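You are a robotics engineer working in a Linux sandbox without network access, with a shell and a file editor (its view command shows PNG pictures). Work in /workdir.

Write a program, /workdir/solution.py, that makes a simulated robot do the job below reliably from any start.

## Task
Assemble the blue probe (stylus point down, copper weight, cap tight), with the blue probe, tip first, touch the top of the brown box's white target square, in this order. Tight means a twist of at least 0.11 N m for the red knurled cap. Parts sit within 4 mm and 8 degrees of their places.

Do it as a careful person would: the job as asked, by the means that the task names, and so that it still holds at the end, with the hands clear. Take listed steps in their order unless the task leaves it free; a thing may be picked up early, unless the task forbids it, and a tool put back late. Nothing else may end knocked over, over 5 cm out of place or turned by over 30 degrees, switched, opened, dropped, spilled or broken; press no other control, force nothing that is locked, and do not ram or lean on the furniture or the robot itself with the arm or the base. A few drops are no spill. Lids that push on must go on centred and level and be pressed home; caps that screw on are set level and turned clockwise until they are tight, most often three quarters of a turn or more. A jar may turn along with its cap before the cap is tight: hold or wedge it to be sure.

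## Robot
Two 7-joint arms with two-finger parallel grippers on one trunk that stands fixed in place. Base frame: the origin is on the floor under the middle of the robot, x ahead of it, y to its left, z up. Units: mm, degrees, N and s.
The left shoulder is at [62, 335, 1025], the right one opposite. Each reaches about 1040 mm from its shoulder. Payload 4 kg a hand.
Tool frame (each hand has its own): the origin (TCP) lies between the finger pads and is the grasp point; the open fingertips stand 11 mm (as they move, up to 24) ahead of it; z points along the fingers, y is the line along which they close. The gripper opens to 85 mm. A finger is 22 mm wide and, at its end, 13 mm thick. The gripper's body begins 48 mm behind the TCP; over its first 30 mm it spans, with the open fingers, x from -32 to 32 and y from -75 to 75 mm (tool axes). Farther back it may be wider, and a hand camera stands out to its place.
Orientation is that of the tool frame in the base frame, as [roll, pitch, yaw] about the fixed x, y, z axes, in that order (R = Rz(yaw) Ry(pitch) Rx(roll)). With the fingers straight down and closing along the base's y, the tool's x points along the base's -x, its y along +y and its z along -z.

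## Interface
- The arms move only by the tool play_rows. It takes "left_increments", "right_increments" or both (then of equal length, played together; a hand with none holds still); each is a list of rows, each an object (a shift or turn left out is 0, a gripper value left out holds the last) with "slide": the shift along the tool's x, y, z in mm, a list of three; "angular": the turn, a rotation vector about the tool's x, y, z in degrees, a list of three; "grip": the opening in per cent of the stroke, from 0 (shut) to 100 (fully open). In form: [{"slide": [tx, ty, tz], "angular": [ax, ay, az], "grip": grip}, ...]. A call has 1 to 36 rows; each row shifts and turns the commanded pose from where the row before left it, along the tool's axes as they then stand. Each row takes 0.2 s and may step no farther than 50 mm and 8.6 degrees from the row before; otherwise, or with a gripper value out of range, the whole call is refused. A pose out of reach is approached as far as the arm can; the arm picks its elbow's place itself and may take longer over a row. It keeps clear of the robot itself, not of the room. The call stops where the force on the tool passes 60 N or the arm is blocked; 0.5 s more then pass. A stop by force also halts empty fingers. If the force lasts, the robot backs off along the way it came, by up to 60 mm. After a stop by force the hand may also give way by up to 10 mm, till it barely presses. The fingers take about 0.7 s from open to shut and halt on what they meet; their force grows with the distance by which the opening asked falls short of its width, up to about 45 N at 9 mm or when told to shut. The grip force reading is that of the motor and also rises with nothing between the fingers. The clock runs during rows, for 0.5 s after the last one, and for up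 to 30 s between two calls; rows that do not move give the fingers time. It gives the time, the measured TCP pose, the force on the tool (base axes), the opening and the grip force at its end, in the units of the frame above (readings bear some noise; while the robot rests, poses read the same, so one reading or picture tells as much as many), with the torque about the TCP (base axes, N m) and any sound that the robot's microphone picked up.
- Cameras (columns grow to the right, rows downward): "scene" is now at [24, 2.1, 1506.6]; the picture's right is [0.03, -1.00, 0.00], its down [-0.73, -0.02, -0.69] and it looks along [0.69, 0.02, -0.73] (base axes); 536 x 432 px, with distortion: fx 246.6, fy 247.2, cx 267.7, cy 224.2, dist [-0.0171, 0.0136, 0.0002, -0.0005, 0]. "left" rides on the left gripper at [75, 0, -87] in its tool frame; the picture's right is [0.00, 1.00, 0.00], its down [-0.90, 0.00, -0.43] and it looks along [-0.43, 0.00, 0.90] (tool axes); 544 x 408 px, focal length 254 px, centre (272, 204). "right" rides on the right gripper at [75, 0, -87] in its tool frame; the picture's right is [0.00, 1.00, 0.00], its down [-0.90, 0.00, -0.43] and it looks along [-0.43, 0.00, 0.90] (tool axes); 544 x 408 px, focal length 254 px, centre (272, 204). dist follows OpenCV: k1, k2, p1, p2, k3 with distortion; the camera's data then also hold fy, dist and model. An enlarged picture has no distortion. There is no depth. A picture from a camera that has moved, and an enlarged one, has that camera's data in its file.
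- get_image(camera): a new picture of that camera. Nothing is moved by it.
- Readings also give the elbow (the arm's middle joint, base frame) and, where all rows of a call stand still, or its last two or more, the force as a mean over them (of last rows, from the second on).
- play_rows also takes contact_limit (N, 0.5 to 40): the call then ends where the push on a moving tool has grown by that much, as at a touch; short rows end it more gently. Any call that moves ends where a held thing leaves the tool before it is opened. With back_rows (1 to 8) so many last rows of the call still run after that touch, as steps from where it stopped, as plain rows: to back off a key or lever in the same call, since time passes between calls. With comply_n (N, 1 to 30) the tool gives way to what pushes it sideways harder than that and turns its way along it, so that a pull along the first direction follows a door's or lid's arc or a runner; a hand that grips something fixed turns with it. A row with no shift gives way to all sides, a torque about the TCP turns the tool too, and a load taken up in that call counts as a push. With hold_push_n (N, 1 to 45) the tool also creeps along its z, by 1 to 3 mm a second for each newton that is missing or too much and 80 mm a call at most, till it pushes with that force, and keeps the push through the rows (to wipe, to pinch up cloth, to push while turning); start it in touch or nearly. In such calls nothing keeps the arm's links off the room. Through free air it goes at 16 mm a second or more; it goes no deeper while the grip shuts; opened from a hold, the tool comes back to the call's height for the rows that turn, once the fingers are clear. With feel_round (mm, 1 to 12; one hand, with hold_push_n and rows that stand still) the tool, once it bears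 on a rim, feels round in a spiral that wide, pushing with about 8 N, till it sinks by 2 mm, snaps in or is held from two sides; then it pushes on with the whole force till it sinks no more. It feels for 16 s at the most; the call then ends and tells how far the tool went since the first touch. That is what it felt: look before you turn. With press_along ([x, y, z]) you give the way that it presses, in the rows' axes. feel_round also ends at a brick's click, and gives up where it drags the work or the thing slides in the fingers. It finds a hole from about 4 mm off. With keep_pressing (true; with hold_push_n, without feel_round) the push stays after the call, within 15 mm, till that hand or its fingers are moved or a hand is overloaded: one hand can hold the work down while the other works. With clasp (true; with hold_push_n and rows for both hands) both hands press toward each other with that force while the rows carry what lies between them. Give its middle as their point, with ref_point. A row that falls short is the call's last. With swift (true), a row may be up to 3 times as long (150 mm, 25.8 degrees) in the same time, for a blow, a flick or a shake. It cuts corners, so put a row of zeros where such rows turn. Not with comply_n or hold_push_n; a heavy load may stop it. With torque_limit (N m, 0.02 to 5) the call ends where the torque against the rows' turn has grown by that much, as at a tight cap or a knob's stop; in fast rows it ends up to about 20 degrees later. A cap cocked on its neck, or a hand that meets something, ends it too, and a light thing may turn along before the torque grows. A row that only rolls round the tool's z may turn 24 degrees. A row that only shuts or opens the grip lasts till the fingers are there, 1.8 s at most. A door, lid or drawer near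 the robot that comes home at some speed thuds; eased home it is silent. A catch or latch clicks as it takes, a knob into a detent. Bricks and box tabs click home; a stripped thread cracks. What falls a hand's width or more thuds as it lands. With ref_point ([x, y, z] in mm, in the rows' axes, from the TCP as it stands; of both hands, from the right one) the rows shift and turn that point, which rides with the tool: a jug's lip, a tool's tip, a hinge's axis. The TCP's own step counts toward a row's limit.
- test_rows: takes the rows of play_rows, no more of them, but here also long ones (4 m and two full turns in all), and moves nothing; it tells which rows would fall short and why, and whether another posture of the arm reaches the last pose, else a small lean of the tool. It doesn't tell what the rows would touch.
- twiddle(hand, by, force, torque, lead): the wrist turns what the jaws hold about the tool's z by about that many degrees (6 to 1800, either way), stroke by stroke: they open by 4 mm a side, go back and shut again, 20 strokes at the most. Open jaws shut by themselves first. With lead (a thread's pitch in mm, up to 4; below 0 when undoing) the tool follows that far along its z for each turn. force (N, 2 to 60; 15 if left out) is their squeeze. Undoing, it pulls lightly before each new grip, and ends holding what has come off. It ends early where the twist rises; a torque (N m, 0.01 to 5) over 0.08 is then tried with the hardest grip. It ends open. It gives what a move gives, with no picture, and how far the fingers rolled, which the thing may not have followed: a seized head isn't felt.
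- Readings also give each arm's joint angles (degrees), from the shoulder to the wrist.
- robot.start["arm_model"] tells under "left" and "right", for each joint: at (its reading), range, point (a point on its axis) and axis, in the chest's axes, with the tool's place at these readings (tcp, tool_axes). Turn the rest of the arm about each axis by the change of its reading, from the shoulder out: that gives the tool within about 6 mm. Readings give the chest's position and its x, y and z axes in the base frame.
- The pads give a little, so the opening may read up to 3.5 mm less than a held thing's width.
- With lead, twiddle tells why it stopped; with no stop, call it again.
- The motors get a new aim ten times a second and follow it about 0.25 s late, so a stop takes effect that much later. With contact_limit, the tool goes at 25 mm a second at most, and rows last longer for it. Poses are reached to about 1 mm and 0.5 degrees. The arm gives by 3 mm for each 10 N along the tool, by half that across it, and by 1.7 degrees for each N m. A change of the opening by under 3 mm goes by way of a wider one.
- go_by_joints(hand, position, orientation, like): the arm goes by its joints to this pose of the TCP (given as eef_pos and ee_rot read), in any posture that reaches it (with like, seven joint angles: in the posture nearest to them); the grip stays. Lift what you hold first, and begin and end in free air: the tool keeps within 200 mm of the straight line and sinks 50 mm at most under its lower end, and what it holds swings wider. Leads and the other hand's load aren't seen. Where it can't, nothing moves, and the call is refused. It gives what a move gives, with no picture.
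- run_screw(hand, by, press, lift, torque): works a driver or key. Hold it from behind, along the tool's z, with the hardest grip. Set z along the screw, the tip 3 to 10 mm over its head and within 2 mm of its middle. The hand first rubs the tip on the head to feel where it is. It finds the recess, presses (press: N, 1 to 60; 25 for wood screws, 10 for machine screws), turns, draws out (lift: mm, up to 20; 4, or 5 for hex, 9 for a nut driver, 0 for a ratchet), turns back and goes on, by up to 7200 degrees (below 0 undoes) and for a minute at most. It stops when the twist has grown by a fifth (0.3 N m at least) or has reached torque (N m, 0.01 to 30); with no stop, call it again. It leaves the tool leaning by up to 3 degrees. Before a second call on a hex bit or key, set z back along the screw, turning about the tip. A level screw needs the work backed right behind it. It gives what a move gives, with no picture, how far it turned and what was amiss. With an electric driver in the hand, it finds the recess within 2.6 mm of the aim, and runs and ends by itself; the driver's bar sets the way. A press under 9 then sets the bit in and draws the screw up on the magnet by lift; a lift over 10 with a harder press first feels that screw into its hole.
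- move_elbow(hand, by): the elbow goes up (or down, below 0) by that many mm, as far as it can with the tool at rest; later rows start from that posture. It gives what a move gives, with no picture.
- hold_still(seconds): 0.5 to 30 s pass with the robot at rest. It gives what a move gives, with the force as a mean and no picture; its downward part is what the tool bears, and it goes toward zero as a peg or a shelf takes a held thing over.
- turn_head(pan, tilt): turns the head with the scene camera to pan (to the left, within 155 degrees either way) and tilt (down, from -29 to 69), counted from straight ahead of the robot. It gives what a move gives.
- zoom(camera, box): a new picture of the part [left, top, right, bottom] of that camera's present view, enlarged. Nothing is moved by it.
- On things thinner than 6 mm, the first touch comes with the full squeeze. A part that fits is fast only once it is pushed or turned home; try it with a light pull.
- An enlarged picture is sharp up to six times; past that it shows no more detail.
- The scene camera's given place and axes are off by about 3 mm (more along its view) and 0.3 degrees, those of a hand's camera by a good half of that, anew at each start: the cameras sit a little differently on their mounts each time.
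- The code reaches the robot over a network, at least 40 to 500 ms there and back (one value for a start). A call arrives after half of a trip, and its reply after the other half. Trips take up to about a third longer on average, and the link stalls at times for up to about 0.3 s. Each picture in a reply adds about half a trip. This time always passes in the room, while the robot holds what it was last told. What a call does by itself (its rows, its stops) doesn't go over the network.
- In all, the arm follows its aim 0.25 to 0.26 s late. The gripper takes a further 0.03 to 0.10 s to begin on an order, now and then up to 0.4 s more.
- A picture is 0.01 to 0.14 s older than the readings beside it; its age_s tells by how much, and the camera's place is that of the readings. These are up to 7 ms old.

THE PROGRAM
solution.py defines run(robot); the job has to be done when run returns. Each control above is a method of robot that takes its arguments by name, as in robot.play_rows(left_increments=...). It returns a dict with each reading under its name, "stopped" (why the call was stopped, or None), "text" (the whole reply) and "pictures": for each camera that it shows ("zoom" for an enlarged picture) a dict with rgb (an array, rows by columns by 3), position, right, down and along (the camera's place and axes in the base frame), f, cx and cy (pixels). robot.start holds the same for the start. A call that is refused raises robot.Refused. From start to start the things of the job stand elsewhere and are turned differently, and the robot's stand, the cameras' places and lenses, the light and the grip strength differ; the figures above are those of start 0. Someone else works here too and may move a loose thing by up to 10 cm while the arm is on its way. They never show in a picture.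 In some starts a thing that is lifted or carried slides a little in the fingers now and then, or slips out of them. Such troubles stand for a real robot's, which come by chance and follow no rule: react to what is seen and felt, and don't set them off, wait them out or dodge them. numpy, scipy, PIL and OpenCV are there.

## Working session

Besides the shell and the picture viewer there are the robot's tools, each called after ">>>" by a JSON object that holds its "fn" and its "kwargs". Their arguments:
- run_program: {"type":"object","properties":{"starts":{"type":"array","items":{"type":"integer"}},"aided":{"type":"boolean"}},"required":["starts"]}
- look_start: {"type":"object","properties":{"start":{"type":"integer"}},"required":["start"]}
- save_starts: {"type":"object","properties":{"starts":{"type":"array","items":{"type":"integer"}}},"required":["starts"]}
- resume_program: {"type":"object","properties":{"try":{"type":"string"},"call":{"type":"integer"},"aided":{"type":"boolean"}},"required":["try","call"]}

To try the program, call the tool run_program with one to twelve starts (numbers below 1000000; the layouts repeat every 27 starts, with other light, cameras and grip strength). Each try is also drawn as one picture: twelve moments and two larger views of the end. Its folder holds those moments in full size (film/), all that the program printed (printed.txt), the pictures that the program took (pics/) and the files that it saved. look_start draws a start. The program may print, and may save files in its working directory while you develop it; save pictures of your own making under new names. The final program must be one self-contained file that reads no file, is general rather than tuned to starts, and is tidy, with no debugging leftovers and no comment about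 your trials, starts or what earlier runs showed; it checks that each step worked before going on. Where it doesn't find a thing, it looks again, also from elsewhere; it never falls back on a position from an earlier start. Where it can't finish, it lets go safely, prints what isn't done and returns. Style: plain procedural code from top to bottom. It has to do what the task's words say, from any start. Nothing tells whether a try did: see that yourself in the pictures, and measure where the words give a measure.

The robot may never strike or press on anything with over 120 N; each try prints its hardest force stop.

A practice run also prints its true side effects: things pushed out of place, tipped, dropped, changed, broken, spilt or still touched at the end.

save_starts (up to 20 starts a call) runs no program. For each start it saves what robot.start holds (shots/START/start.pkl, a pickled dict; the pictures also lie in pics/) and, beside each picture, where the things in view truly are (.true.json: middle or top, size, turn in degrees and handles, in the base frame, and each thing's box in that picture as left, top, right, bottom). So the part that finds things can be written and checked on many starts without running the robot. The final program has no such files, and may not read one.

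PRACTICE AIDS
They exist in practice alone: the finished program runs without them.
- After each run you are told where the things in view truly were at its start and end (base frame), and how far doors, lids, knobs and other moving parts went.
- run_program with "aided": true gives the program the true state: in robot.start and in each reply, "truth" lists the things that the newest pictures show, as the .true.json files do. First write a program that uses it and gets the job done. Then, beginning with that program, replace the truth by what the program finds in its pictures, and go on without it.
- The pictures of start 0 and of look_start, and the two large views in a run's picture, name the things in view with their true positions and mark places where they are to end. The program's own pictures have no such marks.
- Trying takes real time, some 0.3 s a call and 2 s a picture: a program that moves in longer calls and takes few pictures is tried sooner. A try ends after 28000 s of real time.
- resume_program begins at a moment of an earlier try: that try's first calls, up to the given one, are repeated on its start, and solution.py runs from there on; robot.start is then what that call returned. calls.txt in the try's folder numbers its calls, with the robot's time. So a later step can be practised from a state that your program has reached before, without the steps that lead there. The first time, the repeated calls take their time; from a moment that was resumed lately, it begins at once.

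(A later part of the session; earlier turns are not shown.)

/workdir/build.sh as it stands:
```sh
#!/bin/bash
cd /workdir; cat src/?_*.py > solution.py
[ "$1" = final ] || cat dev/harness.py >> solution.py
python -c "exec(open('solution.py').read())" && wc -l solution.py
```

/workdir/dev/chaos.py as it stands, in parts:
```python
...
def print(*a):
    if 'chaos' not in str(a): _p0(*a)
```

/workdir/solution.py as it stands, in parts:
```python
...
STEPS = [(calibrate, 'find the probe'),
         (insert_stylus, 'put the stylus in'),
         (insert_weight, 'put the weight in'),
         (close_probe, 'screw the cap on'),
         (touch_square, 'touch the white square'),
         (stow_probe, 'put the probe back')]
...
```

View /workdir/runs/032_start377577/film.png

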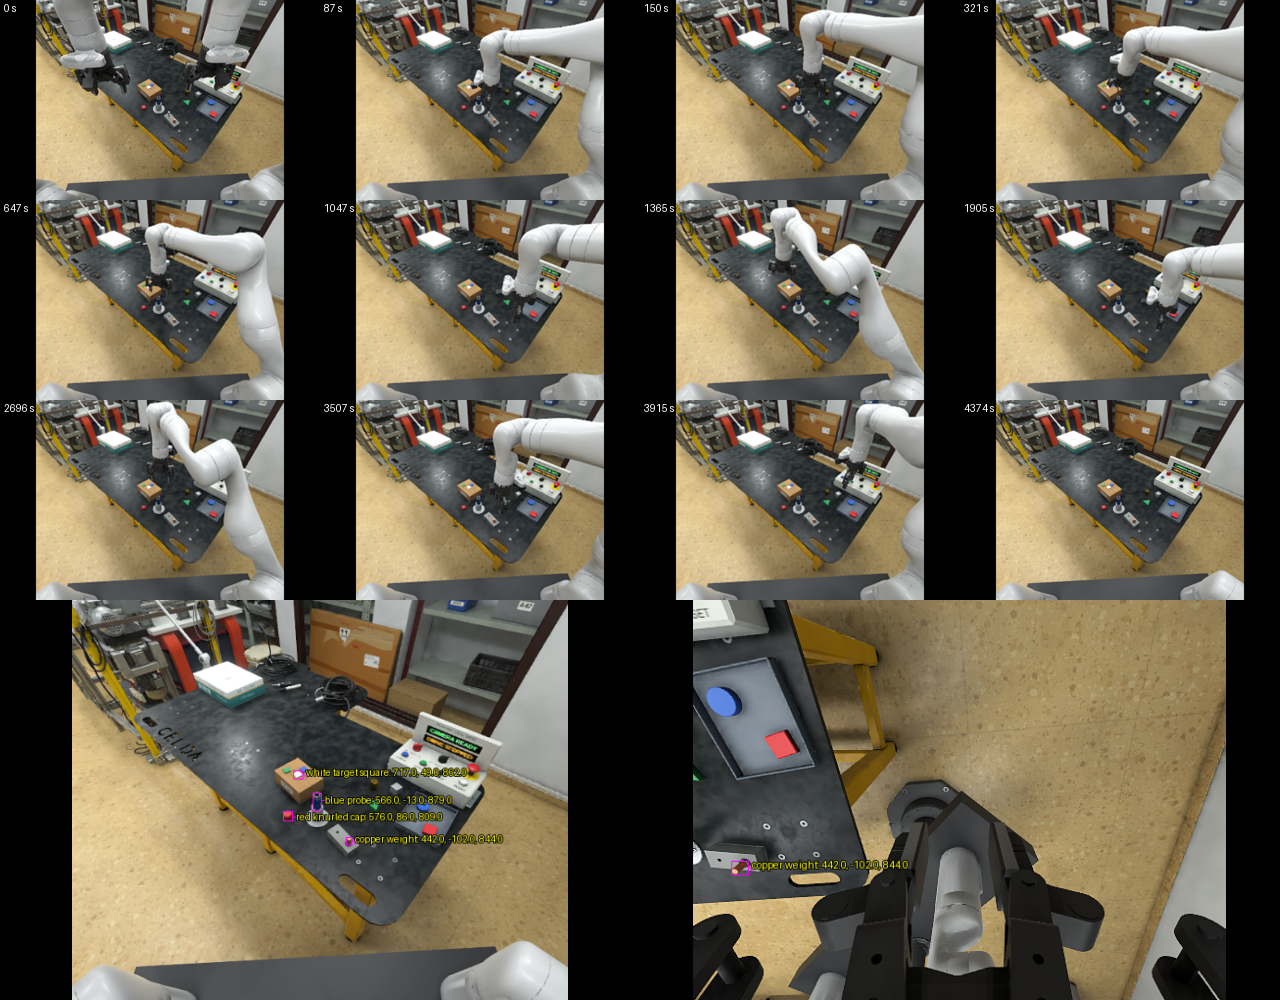

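```bash
cd /workdir; sed -n 70,460p src/e_handle.py
```

```text
    return np.vstack(points)


def cells_under(points):
    cells = (points - WORLD['stand']['p'] + FIELD)[..., 1::-1] / CELL + 0.5
    return tuple(np.clip(cells, 0, 2 * FIELD / CELL - 1).astype(int).T)


def crowding(points):
    cells = cells_under(points)
    return sum(price * np.sum(points[:, 2] < heights[cells]) for heights, price in WORLD['heights'])


def lack_of_room(place):
    return max(70 - WORLD['room'][cells_under(place)], 0) / 4


def effort(hand, p, R, points):
    """How awkward a pose is for the arm, how crowded it is there, and whether it has failed before."""
    strain = posture(hand, p, R)[0]
    if strain < np.inf:
        strain += crowding(p + points @ R.T)
        strain += sum(4 for arm, q, Q in WORLD['failed']
                      if arm == hand and np.linalg.norm(p - q) < 15 and np.trace(R.T @ Q) > 2.8)
    return strain


def upright_at(hand, goal, offset, angle, points):
    """The easiest pose that holds a part upright at the goal: (effort, p, R)."""
    poses = [(goal - R @ offset, R) for R in (frame(heading, angle) for heading in range(0, 360, 10))]
    return min(((effort(hand, p, R, points), p, R) for p, R in poses), key=lambda option: option[0])


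def grip_offset(name, angle, ahead):
    """Where a part's origin lies in tool axes when it is gripped at this angle."""
    c, s = np.cos(np.radians(angle)), np.sin(np.radians(angle))
    pad_end = (finger_reach(GRIPS[name]['width']) - 4 - ahead) * c + 7 * s + 4
    return UP * ahead - np.array([s, 0, -c]) * (GRIPS[name]['down_to'] + pad_end)


def openings(width):
    """The usual and a narrow opening for a part, with the hand's points and a price for each."""
    return [(width + spare, hand_points(width + spare), price) for spare, price in ((18, 0), (8, 2))]


def bite_above(radius, R):
    """How far the fingertips may pass a lying part's axis and stay above what it rests on."""
    room = radius - 1.5 - 7 * abs(R[2, 0]) - (radius + 18) * abs(R[2, 1])
    return (room - 4) / -R[2, 2] + 4


def grasps(name, thing, angle):
    """The poses that grip a part at this angle, and how far the fingertips pass its axis in each."""
    width, axis = GRIPS[name]['width'], thing['R'][:, 2]
    upright = abs(axis[2]) > 0.95
    for x, y, z in [UP] if upright else [axis, -axis] if name == 'weight' else [axis]:
        for spin in range(0, 360, 10):
            R = tilted(np.degrees(np.arctan2(y, x)), np.degrees(np.arccos(z))) @ frame(spin, angle)
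            if upright or R[2, 2] < -0.6:
                bite = min(finger_reach(width) - GRIPS[name]['ahead'], np.inf if upright else bite_above(width / 2, R))
                yield thing['p'] - R @ grip_offset(name, angle, finger_reach(width) - bite), R, bite


def plan_grasp(name, thing, goal, angles):
    """The easiest way to take a part such that it can go upright to the goal, if there is one:
    (the effort of the taking alone, hand, p, R, opening)."""
    options, choices = [], openings(GRIPS[name]['width'])
    for hand in SIDE:
        for angle in angles:
            later = upright_at(hand, goal, grip_offset(name, angle, GRIPS[name]['ahead']), angle, choices[0][1])[0]
            for p, R, bite in grasps(name, thing, angle):
                for opening, points, price in choices:
                    now = price + effort(hand, p, R, points) + max(5.5 - bite, 0) ** 3
                    options.append((now + later + (angle / 45) ** 2, now, hand, p, R, opening))
    return min(options, key=lambda option: option[0], default=[np.inf] * 2)[1:]


def plan_shift(name, thing):
    """The easiest way to take a lying part at all, across it anywhere or by its ends; as plan_grasp."""
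    radius, axis = GRIPS[name]['width'] / 2, thing['R'][:, 2]
    heading = np.degrees(np.arctan2(axis[1], axis[0]))
    alongs = dict(weight=(-10, 0, 10), probe=(-24, -12, 0)).get(name, [0])
    holds = [(thing['p'] + axis * along, heading, 2 * radius) for along in alongs]
    if name in ('weight', 'cap'):
        length = -2 * lower_end(thing)
        holds += [(thing['p'] + np.cross(axis, UP) * aside, heading + 90, length) for aside in (-6, 0, 6)]
    options = []
    for middle, heading, width in holds:
        for opening, points, price in openings(width):
            for R in (frame(heading + flip, tilt) for flip in (0, 180) for tilt in range(-30, 51, 10)):
                p = middle - R[:, 2] * (finger_reach(width) - min(bite_above(radius, R), 10))
                options += [(price + effort(hand, p, R, points), hand, p, R, opening) for hand in SIDE]
    return min(options, key=lambda option: option[0])


def plan_push(thing):
    """The easiest way to push a lying part into the open with shut fingers: (effort, hand, p, R, way)."""
    body = thing['p'] + edges_in(thing['views'][0], thing)[0] @ thing['R'].T
    points, options = hand_points(0), []
    for heading, aside, length in product(range(0, 360, 15), (-8, 0, 8), (45, 90)):
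        ahead, left, _ = tilted(heading, 0).T
        behind = (thing['p'] + left * aside - ahead * back - UP * 4 for back in range(20, 61, 2))
        start = next((place for place in behind if np.linalg.norm((body - place)[:, :2], axis=1).min() > 20), None)
        if start is None:
            continue
        way = ahead * length
        outlook = crowding(thing['p'] + np.outer(np.linspace(0.2, 1, 10), way)) + lack_of_room(thing['p'] + way)
        for hand, spin, tilt in product(SIDE, range(0, 360, 90), (-20, 0, 20)):
            R = frame(heading + spin, tilt)
            p = start - R[:, 2] * finger_reach(0) + UP * 8 * abs(R[2, 0])
            cost = max(effort(hand, p + way * share, R, points) for share in (0, 0.5, 1))
            options.append((cost + outlook + abs(aside) / 8, hand, p, R, way))
    return min(options, key=lambda option: option[0], default=[np.inf])


# ---------------------------------------------------------------- taking and placing

def in_tool_axes(hand, thing):
    p, R = tool_pose(hand)
    return dict(thing, p=(thing['p'] - p) @ R, R=R.T @ thing['R'])


def held_thing(hand):
    p, R = tool_pose(hand)
    return dict(HELD[hand], p=p + R @ HELD[hand]['p'], R=R @ HELD[hand]['R'])


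def held_angle(hand):
    x, _, z = HELD[hand]['R'][:, 2]
    return np.degrees(np.arctan2(x, -z))


def still_held(hand):
    return hand in HELD and gap(hand) > HELD[hand]['width'] - 4


def insist_held(hand):
    if not still_held(hand):
        raise Setback(f'the {HELD[hand]["name"]} has left the fingers')


def approach(robot, hand, p, R):
    """Go over a pose to work at, and note it, so that it can be shunned if the work fails."""
    WORLD['trying'] = [(hand, p, R)]
    go_over(robot, hand, p, R)


def lower_to(robot, hand, p, R):
    """Go down to a pose, giving up at a touch on the way."""
    if not slide(robot, hand, p, R, step=5, contact_limit=5):
        if np.linalg.norm(tool_pose(hand)[0] - p) > 3:
            raise Setback(f'the {hand} hand was stopped on its way down')
        shift(robot, hand, UP)


def close_on(robot, hand, name):
    grip(robot, hand, 0)
    if not any(size - 4 < gap(hand) < size + 2.5 for size in (GRIPS[name]['width'], -2 * lower_end(GRIPS[name]))):
        raise Setback(f'the fingers did not close on the {name}')


def take(robot, name, thing, hand, p, R, opening):
    """Grip a part at the planned pose, after a last look at it, and lift it."""
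    park(robot, other(hand))
    approach(robot, hand, p, R)
    grip(robot, hand, max(opening, 32))
    lower_to(robot, hand, p + UP * 30, R)
    now = refine(thing, [photograph(robot, hand, thing['p'], 110)], (2, 2, 0.3, 1, 1, 2))
    if now['score'] < SURE * 0.7 or np.linalg.norm(now['p'] - thing['p']) > 4:
        raise Setback(f'the {name} is no longer where it was')
    if opening < 32:
        grip(robot, hand, opening)
    p = p + now['p'] - thing['p']
    lower_to(robot, hand, p, R)
    settle(robot, hand, p)
    close_on(robot, hand, name)

    # The closing fingers centre the part and square it to their pads.
    held = in_tool_axes(hand, now)
    x, y, z = held['R'][:, 2] * (np.sign(held['R'][0, 2]) if name == 'weight' else 1)
    axes = held['R'] if abs(y) > 0.7 else turn([0, np.degrees(np.arctan2(x, z)), 0])
    HELD[hand] = dict(name=name, shape=GRIPS[name]['shape'], p=held['p'] * [1, 0, 1], R=axes,
                      width=gap(hand), opening=opening, came_from=(now['p'], R @ axes))
    glide(robot, hand, AIM[hand][0] + UP * (20 - lower_end(HELD[hand]) / 2), R, step=8)


def lay_down(robot, hand, R):
    """Lay the held part on its side where the table has room, with the tool turned to R."""
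    points, here = hand_points(HELD[hand]['opening']), AIM[hand][0]
    options = []
    for place in ground(HELD[hand]['width'] / 2)[::12, ::12][WORLD['room'][::12, ::12] > 25]:
        p = place - R @ HELD[hand]['p']
        cost = effort(hand, p + UP * 3, R, points) + lack_of_room(place) + np.linalg.norm(p - here) / 100
        options.append((cost, place, p))
    if not options:
        raise Setback('there is no room on the table')
    _, place, p = min(options, key=lambda option: option[0])
    approach(robot, hand, p, R)
    lower_to(robot, hand, p + UP * 15, R)
    slide(robot, hand, p - UP * 3, step=2, contact_limit=3)
    WORLD[HELD[hand]['name']] = dict(p=place)
    let_go(robot, hand)


def push(robot, hand, p, R, way):
    park(robot, other(hand))
    approach(robot, hand, p, R)
    grip(robot, hand, 0)
    lower_to(robot, hand, p, R)
    shift(robot, hand, way, step=4, contact_limit=4)
    shift(robot, hand, -5 * unit(way))


def pick_up(robot, name, thing, goal):
    """Take a part that has been located and is to go to the goal. Returns the hand that holds it.
    If it rests so that it can't be taken for that, it is only pushed or laid down better for the next try."""
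    map_heights(thing)
    axis = thing['R'][:, 2]
    capsized, lying = name == 'cap' and axis[2] < -0.95, abs(axis[2]) <= 0.95
    cost, *grasp = plan_grasp(name, thing, goal, [50] if capsized else GRIPS[name]['angles'])
    shift_cost, *shift_grasp = plan_shift(name, thing) if lying else [np.inf]
    push_cost, *pushing = plan_push(thing) if lying and min(cost, shift_cost) > 15 else [np.inf]
    if push_cost + 5 < min(cost, shift_cost, 100):
        push(robot, *pushing)
        raise Setback(f'the {name} had to be pushed into the open')
    if min(cost, shift_cost) > 100:
        raise Setback(f'no hand can get at the {name}')
    awkward = shift_cost + 8 < cost
    hand, p, R, opening = shift_grasp if awkward else grasp
    take(robot, name, thing, hand, p, R, opening)
    if capsized or awkward:
        lay_down(robot, hand, R @ turn([0, -85 * capsized, 0]))
        raise Setback(f'the {name} had to be laid down for a new grip')
    return hand


def side_view_pose(hand):
    """The best pose from which the free hand can see the part in this one: (effort, p, R).
    A slide or swing between the pads shows best along the line on which they close."""
    looker, thing, (p, R) = other(hand), held_thing(hand), tool_pose(hand)
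    own_sight = unit(thing['p'] - hand_view(hand, p, R)['position'])
    holder, points = dict(blocks=[(*block, None) for block in hand_blocks(gap(hand))]), hand_points(85)
    free_side = unit(np.cross(UP, from_shoulder(hand, p, R))) * SIDE[looker]
    options = []
    for axes in (frame(heading, tilt) for heading in range(0, 360, 10) for tilt in (55, 70, 85)):
        q, Q = above(looker, thing['p'] - axes @ [40, 0, 170], axes)
        view = hand_view(looker, q, Q)
        sight = unit(thing['p'] - view['position'])
        edges = thing['p'] + edges_in(view, thing)[0] @ thing['R'].T
        lines = edges[:, None] + (view['position'] - edges)[:, None] * np.linspace(0.01, 0.7, 30)[:, None]
        hidden = within(holder, (lines - p) @ R).any(axis=1) | (off_centre(view, edges) > 0.9)
        crowded = within(holder, (q + points @ Q.T - p) @ R, 40).any() or from_shoulder(hand, q, Q) @ free_side < 150
        blindness = 9 * hidden.mean() + 3 * (sight @ own_sight) ** 2 + 5 * (1 - abs(sight @ R[:, 1]))
        options.append((posture(looker, q, Q)[0] + blindness + 100 * crowded, q, Q))
    return min(options, key=lambda option: option[0])


def likely_slides(thing, pics, plane):
    """The three likeliest poses of a held part that has slid and swung in the pads' plane."""
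    shifts = np.array([[x, 0, z] for x in range(-10, 11) for z in range(-14, 15)]) @ plane.T
    views = [prepared(pic, thing['shape']['grain'] * coarseness, np.linalg.norm(thing['p'] - pic['position']))
             for pic, coarseness in zip(pics, (0.8, 1.6))]
    guesses = []
    for swing in range(-30, 31, 2):
        swung = dict(thing, R=turn(plane[:, 1] * swing) @ thing['R'])
        merit = np.mean([likeness(view, swung, thing['p'] + shifts) for view in views], axis=0)
        merit -= doubt(shifts, swing)
        guesses.append(dict(swung, p=thing['p'] + shifts[merit.argmax()], merit=merit.max()))
    return sorted(guesses, key=lambda guess: -guess['merit'])[:3]


def doubt(shift, swing):
    """How much better the pictures must fit before such a change of grip is believed."""
    return 0.01 * np.hypot(np.linalg.norm(shift, axis=-1), swing / 2)


def fit_in_fingers(thing, pics, across):
    """A held part fitted to the picture of its own hand and to those from the side, which may be a little off."""
    plane = np.column_stack([np.cross(across, thing['R'][:, 2]), across, thing['R'][:, 2]])

    def fit(start, give, sway, bonus):
        def arrange(x):
            moved = dict(start, p=start['p'] + plane @ x[:3], R=turn(plane @ x[3:6]) @ start['R'])
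            return [(pics[0], moved)] + [(corrected(pic, np.append(x[6:], np.zeros(4))), moved) for pic in pics[1:]]

        spread = np.array([give, 0.3, give, 1, sway, 0.1, 1.2, 1.2])
        x = adjust(arrange, spread, np.array([3, 2, 1.5, 1, 1]) * thing['shape']['grain'])
        scores, moved = [judge(*pair) for pair in arrange(x)], arrange(x)[0][1]
        change = doubt(moved['p'] - thing['p'], np.linalg.norm(turn_between(moved['R'], thing['R'])))
        merit = np.mean(scores) + bonus - change - 0.005 * np.sum((x / spread) ** 2)
        return dict(moved, score=max(scores), merit=merit)

    fits = [fit(thing, 0.35, 0.7, 0.04)] + [fit(guess, 2, 3, 0) for guess in likely_slides(thing, pics, plane)]
    return max(fits, key=lambda fit: fit['merit'])


def check_grip(robot, hand):
    """Make sure that the part is still in the fingers, and measure with both cameras how it sits."""
    looker, thing, from_side = other(hand), held_thing(hand), []
    middle = thing['p'] + thing['R'][:, 2] * lower_end(thing) / 4
    width = 50 - 1.3 * lower_end(thing)
    cost, p, R = side_view_pose(hand)
    if cost < 100 and attempt(robot, go_over, looker, p, R):
        from_side = [photograph(robot, looker, middle, width, hide_hand=False)]
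        blot_out(from_side[0], hand, np.linalg.norm(thing['p'] - from_side[0]['position']))
    own = photograph(robot, hand, middle, width, hide_hand=False)
    park(robot, looker)
    insist_held(hand)
    fit = fit_in_fingers(held_thing(hand), [own] + from_side, tool_pose(hand)[1][:, 1])
    if fit['score'] > SURE * 0.7:
        HELD[hand] = in_tool_axes(hand, fit)


def pose_for(hand, place, axes):
    """The tool's pose that brings the held part to this place, with these axes."""
    R = axes @ HELD[hand]['R'].T
    return place - R @ HELD[hand]['p'], R


def upright_pose(hand, goal):
    """The tool's pose that holds the part upright at the goal, from the side that suits the arm best."""
    R = upright_at(hand, goal, HELD[hand]['p'], held_angle(hand), hand_points(HELD[hand]['opening']))[2]
    return pose_for(hand, goal, R @ turn([0, 180 - held_angle(hand), 0]))


def hover(robot, hand, p, R):
    """Carry the held part till it hangs clear above a pose."""
    approach(robot, hand, p, R)
    glide(robot, hand, p + UP * (15 - lower_end(HELD[hand])), R, step=10)
    insist_held(hand)


def bring_over(robot, hand, goal):
    """Carry the held part upright over the goal. Returns the tool's place for the goal."""
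    approach(robot, hand, *upright_pose(hand, goal))
    check_grip(robot, hand)
    p, R = upright_pose(hand, goal)
    hover(robot, hand, p, R)
    return p


def goes_in(robot, hand, place):
    """Lower the held part once, down to the tool's place or till it bears on a rim."""
    name = HELD[hand]['name']
    entry, force = GRIPS[name]['entry'], GRIPS[name]['force']
    slide(robot, hand, place + UP * (entry + 3), step=5, contact_limit=4)
    insist_held(hand)
    if tool_pose(hand)[0][2] > place[2] + entry + 9:
        raise Setback(f'the {name} was stopped above its place')
    settle(robot, hand, place)
    shift(robot, hand, UP * (place[2] - 2 - AIM[hand][0][2]), step=1.5, contact_limit=force)
    insist_held(hand)
    return tool_pose(hand)[0][2] < place[2] + min(entry / 2, 4)


def fit_into(robot, hand, goal):
    """Bring the held part to the goal; where it bears on a rim, measure anew and try round about.
    Returns False, with the part on the rim above the goal, if it goes in nowhere."""
    for radius, count in ((0, 1), (1.7, 6), (3, 8)):
        p = bring_over(robot, hand, goal)
        if any(goes_in(robot, hand, place) for place in [p] + round_about(p, radius, count)):
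            return True
    return goes_in(robot, hand, p)


def let_go(robot, hand):
    grip(robot, hand, HELD[hand]['opening'] if still_held(hand) else gap(hand) + 8)
    HELD.pop(hand, None)
    wait(robot)
    glide(robot, hand, AIM[hand][0] + UP * 35, AIM[hand][1], step=10)


def put_back(robot, hand):
    """Return the held part to where it was taken."""
    rise(robot, hand)
    check_grip(robot, hand)
    p, R = pose_for(hand, *HELD[hand]['came_from'])
    hover(robot, hand, p, R)
    slide(robot, hand, p, step=4, contact_limit=4)
    let_go(robot, hand)


def clear_away(robot, hand):
    """Empty the hand without dropping anything, and park it."""
    if still_held(hand):
        slide(robot, hand, np.append(AIM[hand][0][:2], WORLD['table']), step=5, contact_limit=4)
    elif hand in HELD:
        WORLD[HELD.pop(hand)['name']] = dict(p=np.append(tool_pose(hand)[0][:2], WORLD['table'] + 25))
    if hand in HELD or (READINGS[hand + '_finger_force'] > 8 and gap(hand) > 3):
        let_go(robot, hand)
    park(robot, hand)
```

```bash
cd /workdir && cat src/c_motion.py; sed -n 60,125p runs/032_start377577/calls.txt | cut -c1-200
```

```text
# ---------------------------------------------------------------- moving the arms

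SIDE = dict(left=1, right=-1)
SHOULDERS = dict(left=(62, 335, 1025), right=(62, -335, 1025))
READINGS = {}           # the newest readings
AIM = {}                # per hand: the commanded pose, from which rows count
HELD = {}               # per hand: the thing in its fingers, in tool axes
WORLD = {}              # the things as last seen, and the table's height


class Setback(Exception):
    """A step did not work out."""


def attempt(robot, step, *arguments):
    try:
        step(robot, *arguments)
    except (Setback, robot.Refused) as setback:
        print('Setback:', setback)
        return False
    return True


def frame(heading, tilt):
    """Tool axes: the camera toward the heading, the fingers raised toward it from straight down."""
    return tilted(heading, -tilt) @ np.diag([1.0, -1.0, -1.0])


def tool_pose(hand):
    return (np.array(READINGS[hand + '_eef_pos'], float),
            Rotation.from_euler('xyz', READINGS[hand + '_ee_rot'], degrees=True).as_matrix())


def gap(hand):
    return READINGS[hand + '_finger_gap']


def other(hand):
    return 'left' if hand == 'right' else 'right'


def finger_reach(opening):
    return 23.5 - 12.5 * (max(opening, 0) / 85) ** 2.3


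def hand_blocks(opening):
    """The hand as blocks in tool axes: both fingers with their links, then the body."""
    y = opening / 2
    finger = [((-11, y, -15), (11, y + 13, finger_reach(opening))),
              ((-18, y, -80), (18, y + 30, -15)), ((-14, 40, -95), (14, 75, -35))]
    mirrored = [((a[0], -b[1], a[2]), (b[0], -a[1], b[2])) for a, b in finger]
    return finger + mirrored + [((-20, -42, -105), (20, 42, -48)), ((-55, -18, -122), (100, 20, -85)),
                                ((-44, -44, -350), (44, 44, -105)), ((35, -45, -168), (78, 45, -140))]


def from_shoulder(hand, p, R):
    """The way from the shoulder to the wrist."""
    return p - 310 * R[:, 2] - SHOULDERS[hand]


def posture(hand, p, R):
    """How strained the arm is at a pose, and its joint angles there with the elbow up."""
    upper, fore, side = 420, 314, SIDE[hand]
    way = from_shoulder(hand, p, R)
    span = np.linalg.norm(way)
    if not 255 < span < 728:
        return np.inf, None
    bearing = np.degrees(np.arctan2(way[1], way[0]))
    lift = np.arcsin(way[2] / span) + np.arccos((upper ** 2 + span ** 2 - fore ** 2) / (2 * upper * span))
    shoulder = 90 - np.degrees(lift)
    elbow = 180 - np.degrees(np.arccos((upper ** 2 + fore ** 2 - span ** 2) / (2 * upper * fore)))
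    wrist = tilted(bearing, shoulder + elbow).T @ R @ np.diag([-1, -1, 1])
    roll, bend, spin = np.degrees([np.arctan2(wrist[1, 2], wrist[0, 2]), np.arccos(np.clip(wrist[2, 2], -1, 1)),
                                   np.arctan2(wrist[2, 1], -wrist[2, 0])])
    if abs(roll) > 90:
        roll, bend, spin = roll % 360 - 180, -bend, spin % 360 - 180
    strain = ((max(span - 660, 0) / 35) ** 2 + (max(380 - span, 0) / 60) ** 2 + (max(-side * bearing - 30, 0) / 25) ** 2
              + (roll / 70) ** 2 + (bend / 105) ** 12 + (max(25 - abs(bend), 0) / 15) ** 2 + (spin / 130) ** 6)
    return strain, [float(a) for a in (-side * bearing, shoulder, 0, elbow, side * roll, bend, side * spin)]


def eased(hand, p, R, pivot):
    """The pose, leant about the pivot just as far as it takes to be well within reach."""
    way = from_shoulder(hand, p, R)
    axis = unit(np.cross(p - SHOULDERS[hand], UP)) * np.sign(np.linalg.norm(way) - 500)
    for angle in range(0, 61, 3):
        lean = turn(axis * angle)
        pose = pivot + lean @ (p - pivot), lean @ R
        if 320 < np.linalg.norm(from_shoulder(hand, *pose)) < 695:
            break
    return pose


def rows_to(hand, p, R, step):
    p0, R0 = AIM[hand]
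    swing = turn_between(R0, R)
    count = int(max(np.linalg.norm(p - p0) / step, np.linalg.norm(swing) / 6)) + 1
    return [dict(slide=((p - p0) @ R0 @ turn(swing * i / count) / count).tolist(), angular=(swing / count).tolist())
            for i in range(count)]


def play(robot, hand, rows, **options):
    READINGS.update(robot.play_rows(**{hand + '_increments': rows}, **options))
    return READINGS['stopped']


def slide(robot, hand, p, R=None, step=30, **options):
    """A straight move. Returns True if the tool got there, False if it was stopped."""
    p0, R0 = AIM[hand]
    R = R0 if R is None else R
    rows = rows_to(hand, p, R, step)
    for first in range(0, len(rows), 36):
        if play(robot, hand, rows[first:first + 36], **options) or 'out of reach' in READINGS['text']:
            here, axes = tool_pose(hand)
            way = unit(p - p0)
            on_line = p0 + way * ((here - p0) @ way)
            AIM[hand] = (on_line if np.linalg.norm(on_line - here) < 4 else here), (R if np.allclose(R, R0) else axes)
            return False
    AIM[hand] = p, R
    return True


def shift(robot, hand, by, **options):
    return slide(robot, hand, AIM[hand][0] + by, **options)


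def grip(robot, hand, opening):
    play(robot, hand, [dict(grip=min(opening / 0.85, 100))])


def wait(robot):
    READINGS.update(robot.hold_still(seconds=0.5))


def press_down(robot, hand, force):
    """Bear straight down with this force for a second."""
    R = AIM[hand][1]
    play(robot, hand, [dict(slide=[0, 0, 0])] * 5, hold_push_n=force, press_along=(-UP @ R).tolist())
    AIM[hand] = tool_pose(hand)[0], R


def clear_height(hand, R):
    """The tool's height from which on the hand and its load pass over everything."""
    points = [block_corners(*block) for block in hand_blocks(0)]
    if hand in HELD:
        points.append(tip_of(HELD[hand]))
    return WORLD['table'] + 150 - (np.vstack(points) @ R[2]).min()


def above(hand, p, R, extra=0):
    over = np.array([p[0], p[1], max(p[2], clear_height(hand, R) + extra)])
    return eased(hand, over, R, over)


def glide(robot, hand, p, R, **options):
    if np.allclose(AIM[hand][0], p) and np.allclose(AIM[hand][1], R):
        return
    if not slide(robot, hand, p, R, **options):
        raise Setback(f'the {hand} hand was stopped: {READINGS["stopped"] or "out of reach"}')


def rise(robot, hand, extra=0):
    p, R = AIM[hand]
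    if p[2] < clear_height(hand, R) + extra - 3:
        glide(robot, hand, *above(hand, p, R, extra))


def facing(hand, point, tilt=0):
    """Tool axes with the camera on the side away from the shoulder."""
    x, y, _ = point - SHOULDERS[hand]
    return frame(np.degrees(np.arctan2(y, x)), tilt)


def hop(robot, hand, p, R):
    """Go by the joints. Returns False if the arm finds no way."""
    like = posture(hand, p, R)[1]
    if like is None:
        raise Setback(f'the {hand} hand cannot reach there')
    orientation = Rotation.from_matrix(R).as_euler('xyz', degrees=True)
    try:
        READINGS.update(robot.go_by_joints(hand=hand, position=p.tolist(), orientation=orientation.tolist(), like=like))
    except robot.Refused:
        return False
    AIM[hand] = tool_pose(hand) if READINGS['stopped'] else (p, R)
    if READINGS['stopped']:
        raise Setback(f'the {hand} arm was stopped: {READINGS["stopped"]}')
    return True


def jump(robot, hand, p, R):
    """Go to a far pose; if there is no direct way, with the fingers straight down in between."""
    middle = (AIM[hand][0] + p) / 2
    if not hop(robot, hand, p, R):
        for pose in (above(hand, middle, facing(hand, middle), 60), (p, R)):
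            if not hop(robot, hand, *pose):
                glide(robot, hand, *pose)


def has_straight_way(robot, hand, p, R):
    """Whether the arm gets to a pose in a straight line, with no joint having to flip or unwind."""
    (p0, R0), rows = AIM[hand], rows_to(hand, p, R, 30)
    angles = [posture(hand, p0 + share * (p - p0), R0 @ turn(share * turn_between(R0, R)))[1]
              for share in np.linspace(0, 1, 25)]
    return (None not in angles and len(rows) <= 36 and np.abs(np.diff(angles, axis=0)).max() < 60
            and np.abs(np.subtract(angles[-1], READINGS[hand + '_joint angles'])).max() < 110
            and 'would fall short' not in robot.test_rows(**{hand + '_increments': rows})['text'])


def go_over(robot, hand, p, R):
    """Up, across, and down to the clear height above a pose."""
    rise(robot, hand)
    goal = above(hand, p, R)
    if not has_straight_way(robot, hand, *goal):
        rise(robot, hand, 60)
        jump(robot, hand, *above(hand, p, R, 60))
    glide(robot, hand, *goal)


def park(robot, hand):
    """High up at the side, out of the head camera's way."""
    p = np.array([274, 588 * SIDE[hand], 1150.0])
    if np.linalg.norm(AIM[hand][0] - p) > 5:
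        rise(robot, hand, 60)
        jump(robot, hand, p, frame(50 * SIDE[hand], 0))


def settle(robot, hand, p):
    """Trim the tool's place till it stands over p."""
    for _ in range(4):
        miss = (p - tool_pose(hand)[0]) * [1, 1, 0]
        if np.linalg.norm(miss) < 0.7:
            return
        shift(robot, hand, 0.7 * miss)

60 117.7 s test_rows
61 122.9 s play_rows
62 124.0 s hold_still
63 124.1 s zoom
64 125.4 s play_rows
65 128.8 s go_by_joints
66 128.9 s zoom
67 131.0 s zoom
68 132.8 s play_rows
69 132.9 s test_rows
70 137.8 s play_rows
71 138.9 s hold_still
72 139.0 s zoom
73 139.6 s test_rows
74 143.2 s play_rows
75 144.3 s hold_still
76 144.4 s zoom
77 149.8 s play_rows
78 156.0 s go_by_joints
79 157.2 s play_rows
80 158.6 s play_rows
81 161.8 s play_rows
82 162.9 s hold_still
83 163.1 s zoom
84 165.3 s play_rows
85 166.5 s play_rows
86 168.5 s play_rows
87 170.0 s play_rows
88 170.1 s test_rows
89 172.2 s play_rows
90 185.1 s go_by_joints
91 186.3 s play_rows
92 187.4 s hold_still
93 187.6 s zoom
94 188.7 s hold_still
95 188.8 s zoom
96 190.1 s play_rows
97 199.8 s go_by_joints
98 201.5 s test_rows
99 202.4 s play_rows
100 203.6 s play_rows
101 206.8 s play_rows
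102 207.6 s play_rows
103 208.4 s play_rows
104 211.0 s play_rows
105 212.0 s play_rows
106 212.8 s play_rows
107 213.6 s play_rows
108 216.3 s play_rows
109 217.7 s play_rows
110 217.8 s test_rows
111 218.6 s play_rows
112 230.3 s go_by_joints
113 231.6 s play_rows
114 232.7 s hold_still
115 232.8 s zoom
116 233.9 s hold_still
117 234.0 s zoom
118 235.3 s play_rows
119 245.0 s go_by_joints
120 246.9 s test_rows
121 247.7 s play_rows
122 248.8 s play_rows
123 252.0 s play_rows
124 252.8 s play_rows
125 253.6 s play_rows
```

```bash
cd /workdir && cat > dev/strip.py <<'E'
import sys,glob,re,cv2,numpy as np
d=glob.glob('/workdir/runs/'+sys.argv[1])[0]; lo,hi=int(sys.argv[2]),int(sys.argv[3]); cols=int(sys.argv[4]) if len(sys.argv)>4 else 6; w=int(sys.argv[5]) if len(sys.argv)>5 else 240
C=[l.split() for l in open(d+'/calls.txt') if re.match(r'\d+ [\d.]+ s',l)]; Z=[c for c in C if c[3]=='zoom']
F=sorted(int(f.split('/')[-1].split('_')[0]) for f in glob.glob(d+'/pics/*_zoom.json'))
ims=[]
for n,c in zip(F,Z):
    if lo<=int(c[0])<=hi:
        im=cv2.resize(cv2.imread(f'{d}/pics/{n:03d}_zoom.png'),(w,w*3//4),interpolation=cv2.INTER_AREA)
        cv2.putText(im,f"c{c[0]} p{n} {float(c[1]):.0f}s",(3,12),0,0.42,(0,255,255),1,cv2.LINE_AA); ims.append(im)
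while len(ims)%cols: ims.append(ims[0]*0)
cv2.imwrite('/workdir/pics/a.png',np.vstack([np.hstack(ims[i:i+cols]) for i in range(0,len(ims),cols)]))
E
python dev/strip.py 032_start377577 40 290 7 220; grep -v "play_rows$\|test_rows$\|hold_still$\|zoom$\|go_by_joints$" runs/032_start377577/calls.txt | head
```

```text
(no output)
```

View /workdir/pics/a.png

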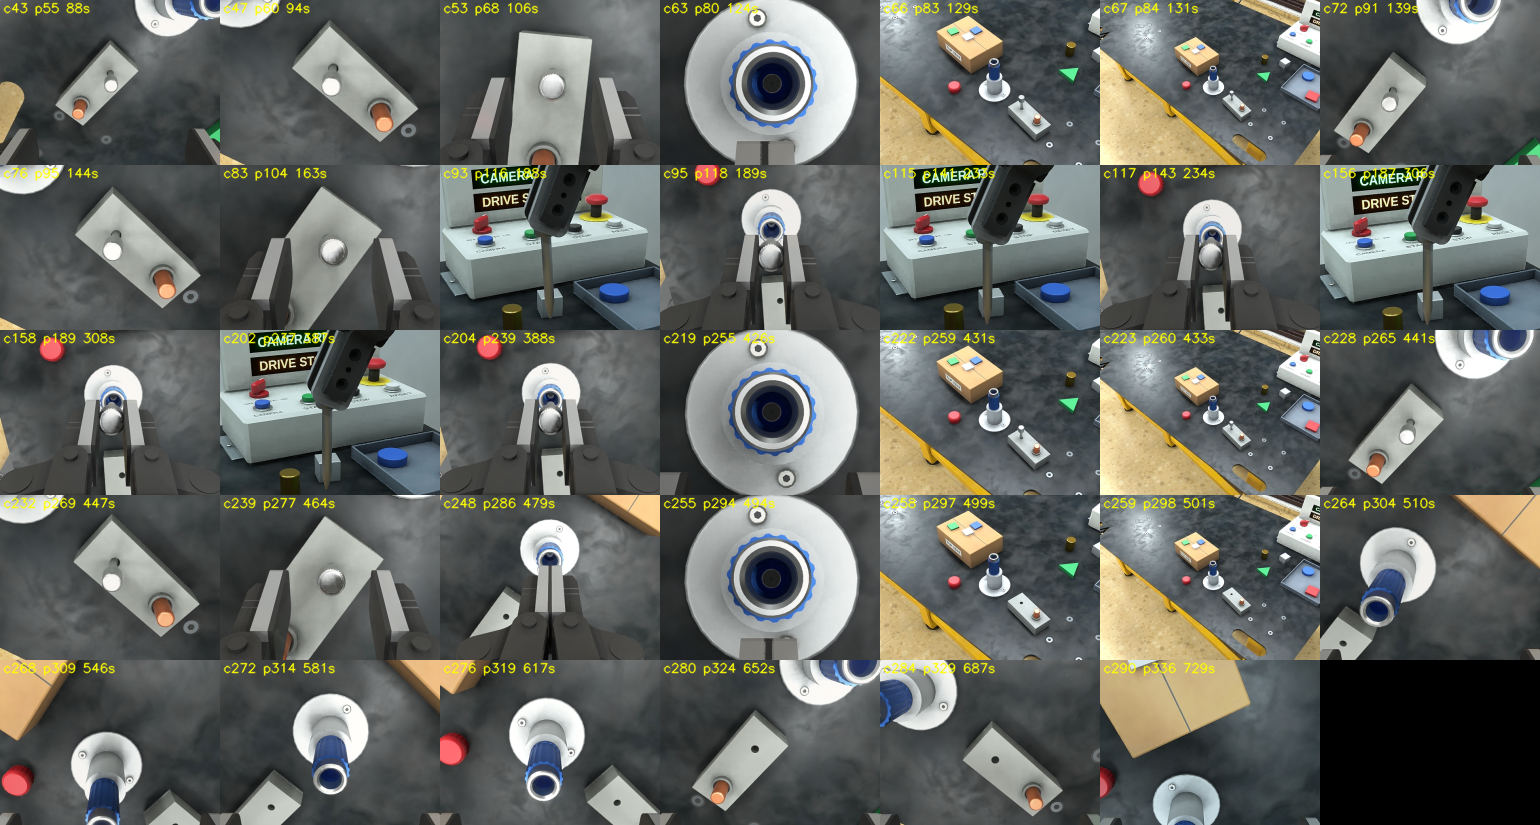

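```bash
cd /workdir && python - <<'E'
import cv2,numpy as np
d='runs/032_start377577/pics/'
ims=[cv2.imread(d+f'{n:03d}_zoom.png')[:408,:544] for n in (116,141,187,118,143,189)]
cv2.imwrite('pics/a.png',np.vstack([np.hstack(ims[:3]),np.hstack(ims[3:])]))
E
./build.sh && cat >> solution.py <<'E'
TRIES=2
STEPS[:]=STEPS[:2]
E
```

```text
1658 solution.py
```

View /workdir/pics/a.png

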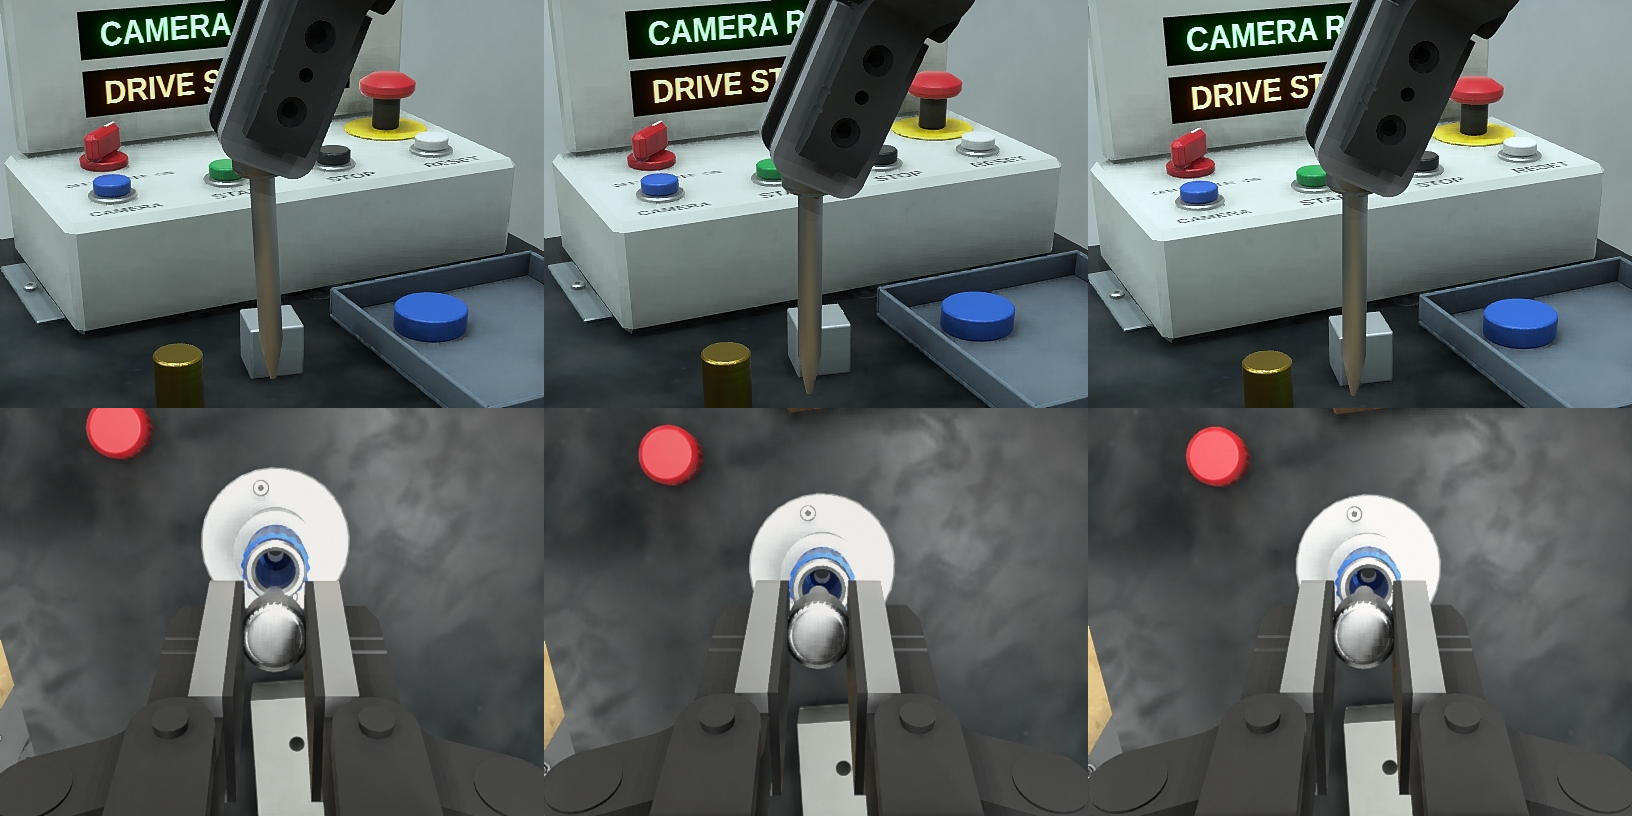

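>>> {"fn": "run_program", "kwargs": {"starts": [377577], "aided": true}}

```text
start 377577: the program ran to its end; ended at 159 s after 83 calls; force stops 0; side effects: none; picture: runs/033_start377577/film.png
truly, at the start (base frame, mm): steel stylus middle [484.0, -73.0, 839.0], turned -146.0 degrees; copper weight middle [440.0, -103.0, 844.0], turned -146.0 degrees; red knurled cap middle [576.0, 86.0, 809.0], turned 132.0 degrees; blue probe middle [566.0, -14.0, 879.0], turned -135.0 degrees; white target square middle [717.0, 49.0, 862.0], turned 122.0 degrees; grey stylus rack middle [462.0, -89.0, 818.0], turned -146.0 degrees
truly, at the end (base frame, mm): steel stylus middle [566.0, -14.0, 845.0], turned 179.0 degrees; copper weight middle [440.0, -103.0, 844.0], turned -146.0 degrees; red knurled cap middle [576.0, 86.0, 809.0], turned 132.0 degrees; blue probe middle [566.0, -14.0, 879.0], turned -135.0 degrees; white target square middle [717.0, 49.0, 862.0], turned 122.0 degrees
truly, parts that move: blue camera button slides from 0 (shut) to 4 (open) mm: -0 at the start, -0 to -0 on the way, -0 at the end
159s Done: the probe is assembled, has touched the white square and stands in its holder.
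83 calls 17 pics real 260s cpu 14s
```

```bash
cd /workdir && cat > solution.py <<'E'
import numpy as np
from scipy.spatial.transform import Rotation
def run(robot):
    s=robot.start
    print({k:v for k,v in s.items() if k.startswith('right_')}, s['stopped'], s['text'][:300])
    r=robot.get_image(camera='right'); T={t['name']:t for t in r['truth']}
    r=robot.get_image(camera='scene'); T.update({t['name']:t for t in r['truth']})
    p=np.array(s['right_eef_pos']); R=Rotation.from_euler('xyz',s['right_ee_rot'],degrees=True).as_matrix()
    for n in ('steel stylus','blue probe'):
        if n in T: print(n,T[n]['centre'],T[n]['tilt'],T[n]['foot_top_z'],'in hand',((np.array(T[n]['centre'])+[0,0,27]-p)@R).round(1))
E
grep -n "grip\|lifted\|inspect\|plan_grasp" runs/033_start377577/log.txt | cut -c1-220; tail -32 runs/033_start377577/log.txt | grep "#" | cut -c1-200
```

```text
41:  84.8 pic 11 right look_from_above<inspect<locate
44:  90.5 pic 12 right look_from_above<inspect<locate
45:  90.5 inspect [485.0, -72.0, 866.0] stylus p[485.1, -72.7, 866.4] tilt 1.8 score 0.68 ERR[0.9, -0.5, 0.4] truetilt 2
46:  90.5 plan_grasp 0.0 right [480.5, -76.5, 888.0] z [0.26, 0.22, -0.94] x [0.72, 0.6, 0.34] 32
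56: 108.9 lifted [-1.6, -0.0, 22.3] 21.2 true_inhand[-1.9, -0.4, 22.7]
62: 125.2 pic 14 left check_grip<bring_over<fit_into
63: 126.5 pic 15 right check_grip<bring_over<fit_into
66: 137.6 grip [-1.7, 0.0, 22.3] 21.2 true_inhand[-1.8, 0.0, 22.6] stylus p[564.1, -15.0, 1011.4] tilt 0.3 score 0.54 ERR[-0.0, 0.0, 0.4] truetilt 1
 101.6    #51 play r [478.6, -76.8, 917.3] [180.0, -20.0, 40.0] F[0.2, -0.2, 0.7] gap 32.5 j[12, 22, -21, 110, 10, 29, 0] 
 104.9    #54 play r [479.2, -76.5, 887.4] [180.0, -20.0, 40.0] F[-0.2, 0.9, 0.6] gap 32.5 j[14, 25, -19, 112, 12, 24, 0] 
 105.7    #55 play r [480.5, -76.9, 887.9] [180.0, -20.0, 40.0] F[-0.4, 0.4, 0.6] gap 32.5 j[14, 25, -19, 112, 12, 24, 0] 
 106.9    #56 play r [480.6, -76.8, 888.0] [180.0, -20.0, 40.0] F[0.1, 0.8, -0.5] gap 13.7 j[14, 25, -19, 112, 12, 24, 0] 
 108.9    #57 play r [481.2, -76.6, 939.0] [180.0, -20.0, 40.0] F[-0.5, -0.2, -0.6] gap 13.7 j[11, 21, -22, 107, 9, 33, 2] 
 110.4    #58 play r [481.1, -75.8, 1032.2] [180.0, -20.0, 40.0] F[1.1, -0.2, -0.5] gap 13.7 j[9, 14, -24, 97, 4, 50, 5] 
 110.4    #59 test right ok
 111.9    #60 play r [558.1, -17.2, 1032.8] [180.0, -21.0, 20.0] F[0.0, -0.2, -0.5] gap 13.7 j[24, 26, -17, 80, 16, 55, -25] 
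 122.9    #61 go_b l [505.1, 147.1, 1057.7] [-178.0, -85.0, -72.0] F[0.3, -1.0, -0.1] gap 85.3 j[-18, 33, 0, 123, 89, -84, -22] 
 124.1    #62 play l [505.2, 146.4, 997.6] [-178.0, -85.0, -72.0] F[0.5, 0.7, 0.7] gap 85.3 j[-18, 43, -1, 124, 88, -83, -12] 
 127.8    #67 play l [505.0, 147.2, 1058.5] [-179.0, -85.0, -71.0] F[-0.2, -0.3, 0.5] gap 85.3 j[-19, 33, -2, 123, 90, -83, -23] 
 137.6    #68 go_b l [273.9, 588.7, 1149.7] [-180.0, -0.0, 50.0] F[-0.8, -0.2, 0.0] gap 85.3 j[-39, 2, 11, 85, 0, 92, 1] 
 137.6    #69 test right ok
 140.4    #70 play r [559.3, -18.2, 1032.8] [180.0, -21.0, 30.0] F[1.1, -0.1, -0.9] gap 13.7 j[19, 26, -21, 80, 14, 54, -12] 
 141.4    #71 play r [558.3, -16.9, 1019.9] [180.0, -21.0, 30.0] F[0.1, -0.6, 0.2] gap 13.7 j[19, 26, -20, 82, 15, 52, -13] 
 144.6    #72 play r [559.4, -18.9, 956.7] [180.0, -21.0, 30.0] F[-0.6, 0.4, -0.2] gap 13.7 j[20, 30, -18, 89, 17, 42, -15] 
 145.4    #73 play r [560.2, -17.5, 957.0] [180.0, -21.0, 30.0] F[-1.5, -0.1, -0.1] gap 13.7 j[20, 30, -18, 88, 17, 42, -15] 
 148.4    #74 play r [559.9, -16.9, 944.3] [180.0, -21.0, 30.0] F[1.1, -1.0, 1.0] gap 13.7 j[20, 31, -18, 90, 17, 40, -16] ["stopped in row 11 (right hand): the force on the tool changed by as much as
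 149.4    #75 play r [560.0, -16.0, 944.1] [180.0, -21.0, 30.0] F[-0.1, -0.2, -0.5] gap 32.1 j[21, 31, -18, 90, 17, 40, -16] 
 151.9    #77 play r [559.3, -16.4, 979.0] [180.0, -21.0, 30.0] F[-0.3, 0.1, -0.5] gap 32.1 j[20, 28, -19, 86, 16, 45, -15] 
 151.9    #78 test right ok
 152.9    #79 play r [537.4, -29.8, 976.0] [180.0, -25.0, 32.0] F[-0.3, -0.3, 0.4] gap 32.1 j[17, 24, -20, 96, 16, 36, -13] 
 155.4    #82 play r [538.7, -31.0, 1036.2] [180.0, -25.0, 32.0] F[1.4, 0.0, -0.1] gap 32.1 j[15, 20, -22, 89, 12, 46, -9] 
 159.1    #83 go_b r [273.4, -588.1, 1150.3] [180.0, -0.0, -50.0] F[-0.4, 0.7, -0.7] gap 32.1 j[-42, 2, 9, 84, 0, 92, 1] 
```

>>> {"fn": "resume_program", "kwargs": {"try": "032_start377577", "call": 104, "aided": true}}

```text
start 377577: the program ran to its end; ended at 209 s after 2 calls; force stops 0; side effects: tp stylus is still touched; picture: runs/034_start377577/film.png
truly, at the start (base frame, mm): steel stylus middle [484.0, -73.0, 839.0], turned -146.0 degrees; copper weight middle [440.0, -103.0, 844.0], turned -146.0 degrees; red knurled cap middle [576.0, 86.0, 809.0], turned 132.0 degrees; blue probe middle [566.0, -14.0, 879.0], turned -135.0 degrees; white target square middle [717.0, 49.0, 862.0], turned 122.0 degrees; grey stylus rack middle [462.0, -89.0, 818.0], turned -146.0 degrees
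truly, at the end (base frame, mm): steel stylus middle [565.0, -14.0, 897.0], turned 176.0 degrees; copper weight middle [441.0, -103.0, 844.0], turned -146.0 degrees; red knurled cap middle [576.0, 86.0, 809.0], turned 132.0 degrees; blue probe middle [566.0, -14.0, 879.0], turned -135.0 degrees; white target square middle [717.0, 49.0, 862.0], turned 122.0 degrees; grey stylus rack middle [462.0, -89.0, 818.0], turned -146.0 degrees; blue target square middle [742.0, 28.0, 862.0], turned -143.0 degrees; brown test box middle [722.0, 47.0, 830.0], turned -142.0 degrees; green target square middle [742.0, 90.0, 862.0], turned -151.0 degrees; green test triangle middle [611.0, -205.0, 807.0], turned -25.0 degrees; brass test cylinder middle [693.0, -226.0, 820.0], turned -45.0 degrees; aluminium gauge cube middle [672.0, -304.0, 815.0], turned -57.0 degrees; red test square middle [499.0, -364.0, 809.0], turned -37.0 degrees; grey sample tray middle [548.0, -371.0, 810.0], turned -45.0 degrees; blue test disc middle [598.0, -378.0, 810.0], turned -45.0 degrees; blue camera button middle [792.0, -354.0, 877.0], slid to -0.0 (shut 0.0, open 4.0)
truly, parts that move: blue camera button slides from 0 (shut) to 4 (open) mm: -0 at the start, -0 to -0 on the way, -0 at the end
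{'right_eef_pos': [558.2, -17.9, 944.2], 'right_ee_rot': [-180.0, -24.8, 30.2], 'right_contact_force': [-0.5, 0.1, 0.7], 'right_torque': [-0.01, 0.0, -0.01], 'right_finger_gap': 13.4, 'right_finger_force': 41.6, 'right_joint angles': [38.6, 27.6, 9.1, 96.0, -6.9, 32.0, 3.8], 'right_elbow': [216.1, -215.5, 1397.6]} stopped in row 9 (right hand): the force on the tool changed by as much as was asked; the commanded pose now lies on the row's line, as far along as the tool got clock: 208.6
left_eef_pos: [274.3, 588.2, 1149.7]
left_ee_rot: [179.8, -0.2, 49.8]
left_contact_force: [0.0, -0.8, -0.6]
left_torque: [-0.01, 0.04, 0.0]
left_finger_gap: 85.3
left_finger_force: 0.0
left_joint angles: [-39.8, 2.5, 11.6, 84.9, -0.7, 92.4, 1.6]
left_elbow: [72.5, 348.3, 1447.4]
right_e
steel stylus [565.0, -14.0, 897.0] 2 [862.0, 933.0] in hand [-1.4  0.  21.6]
blue probe [566.0, -14.0, 879.0] 0 [840.0, 918.0] in hand [-8.1  0.6 38.3]
```

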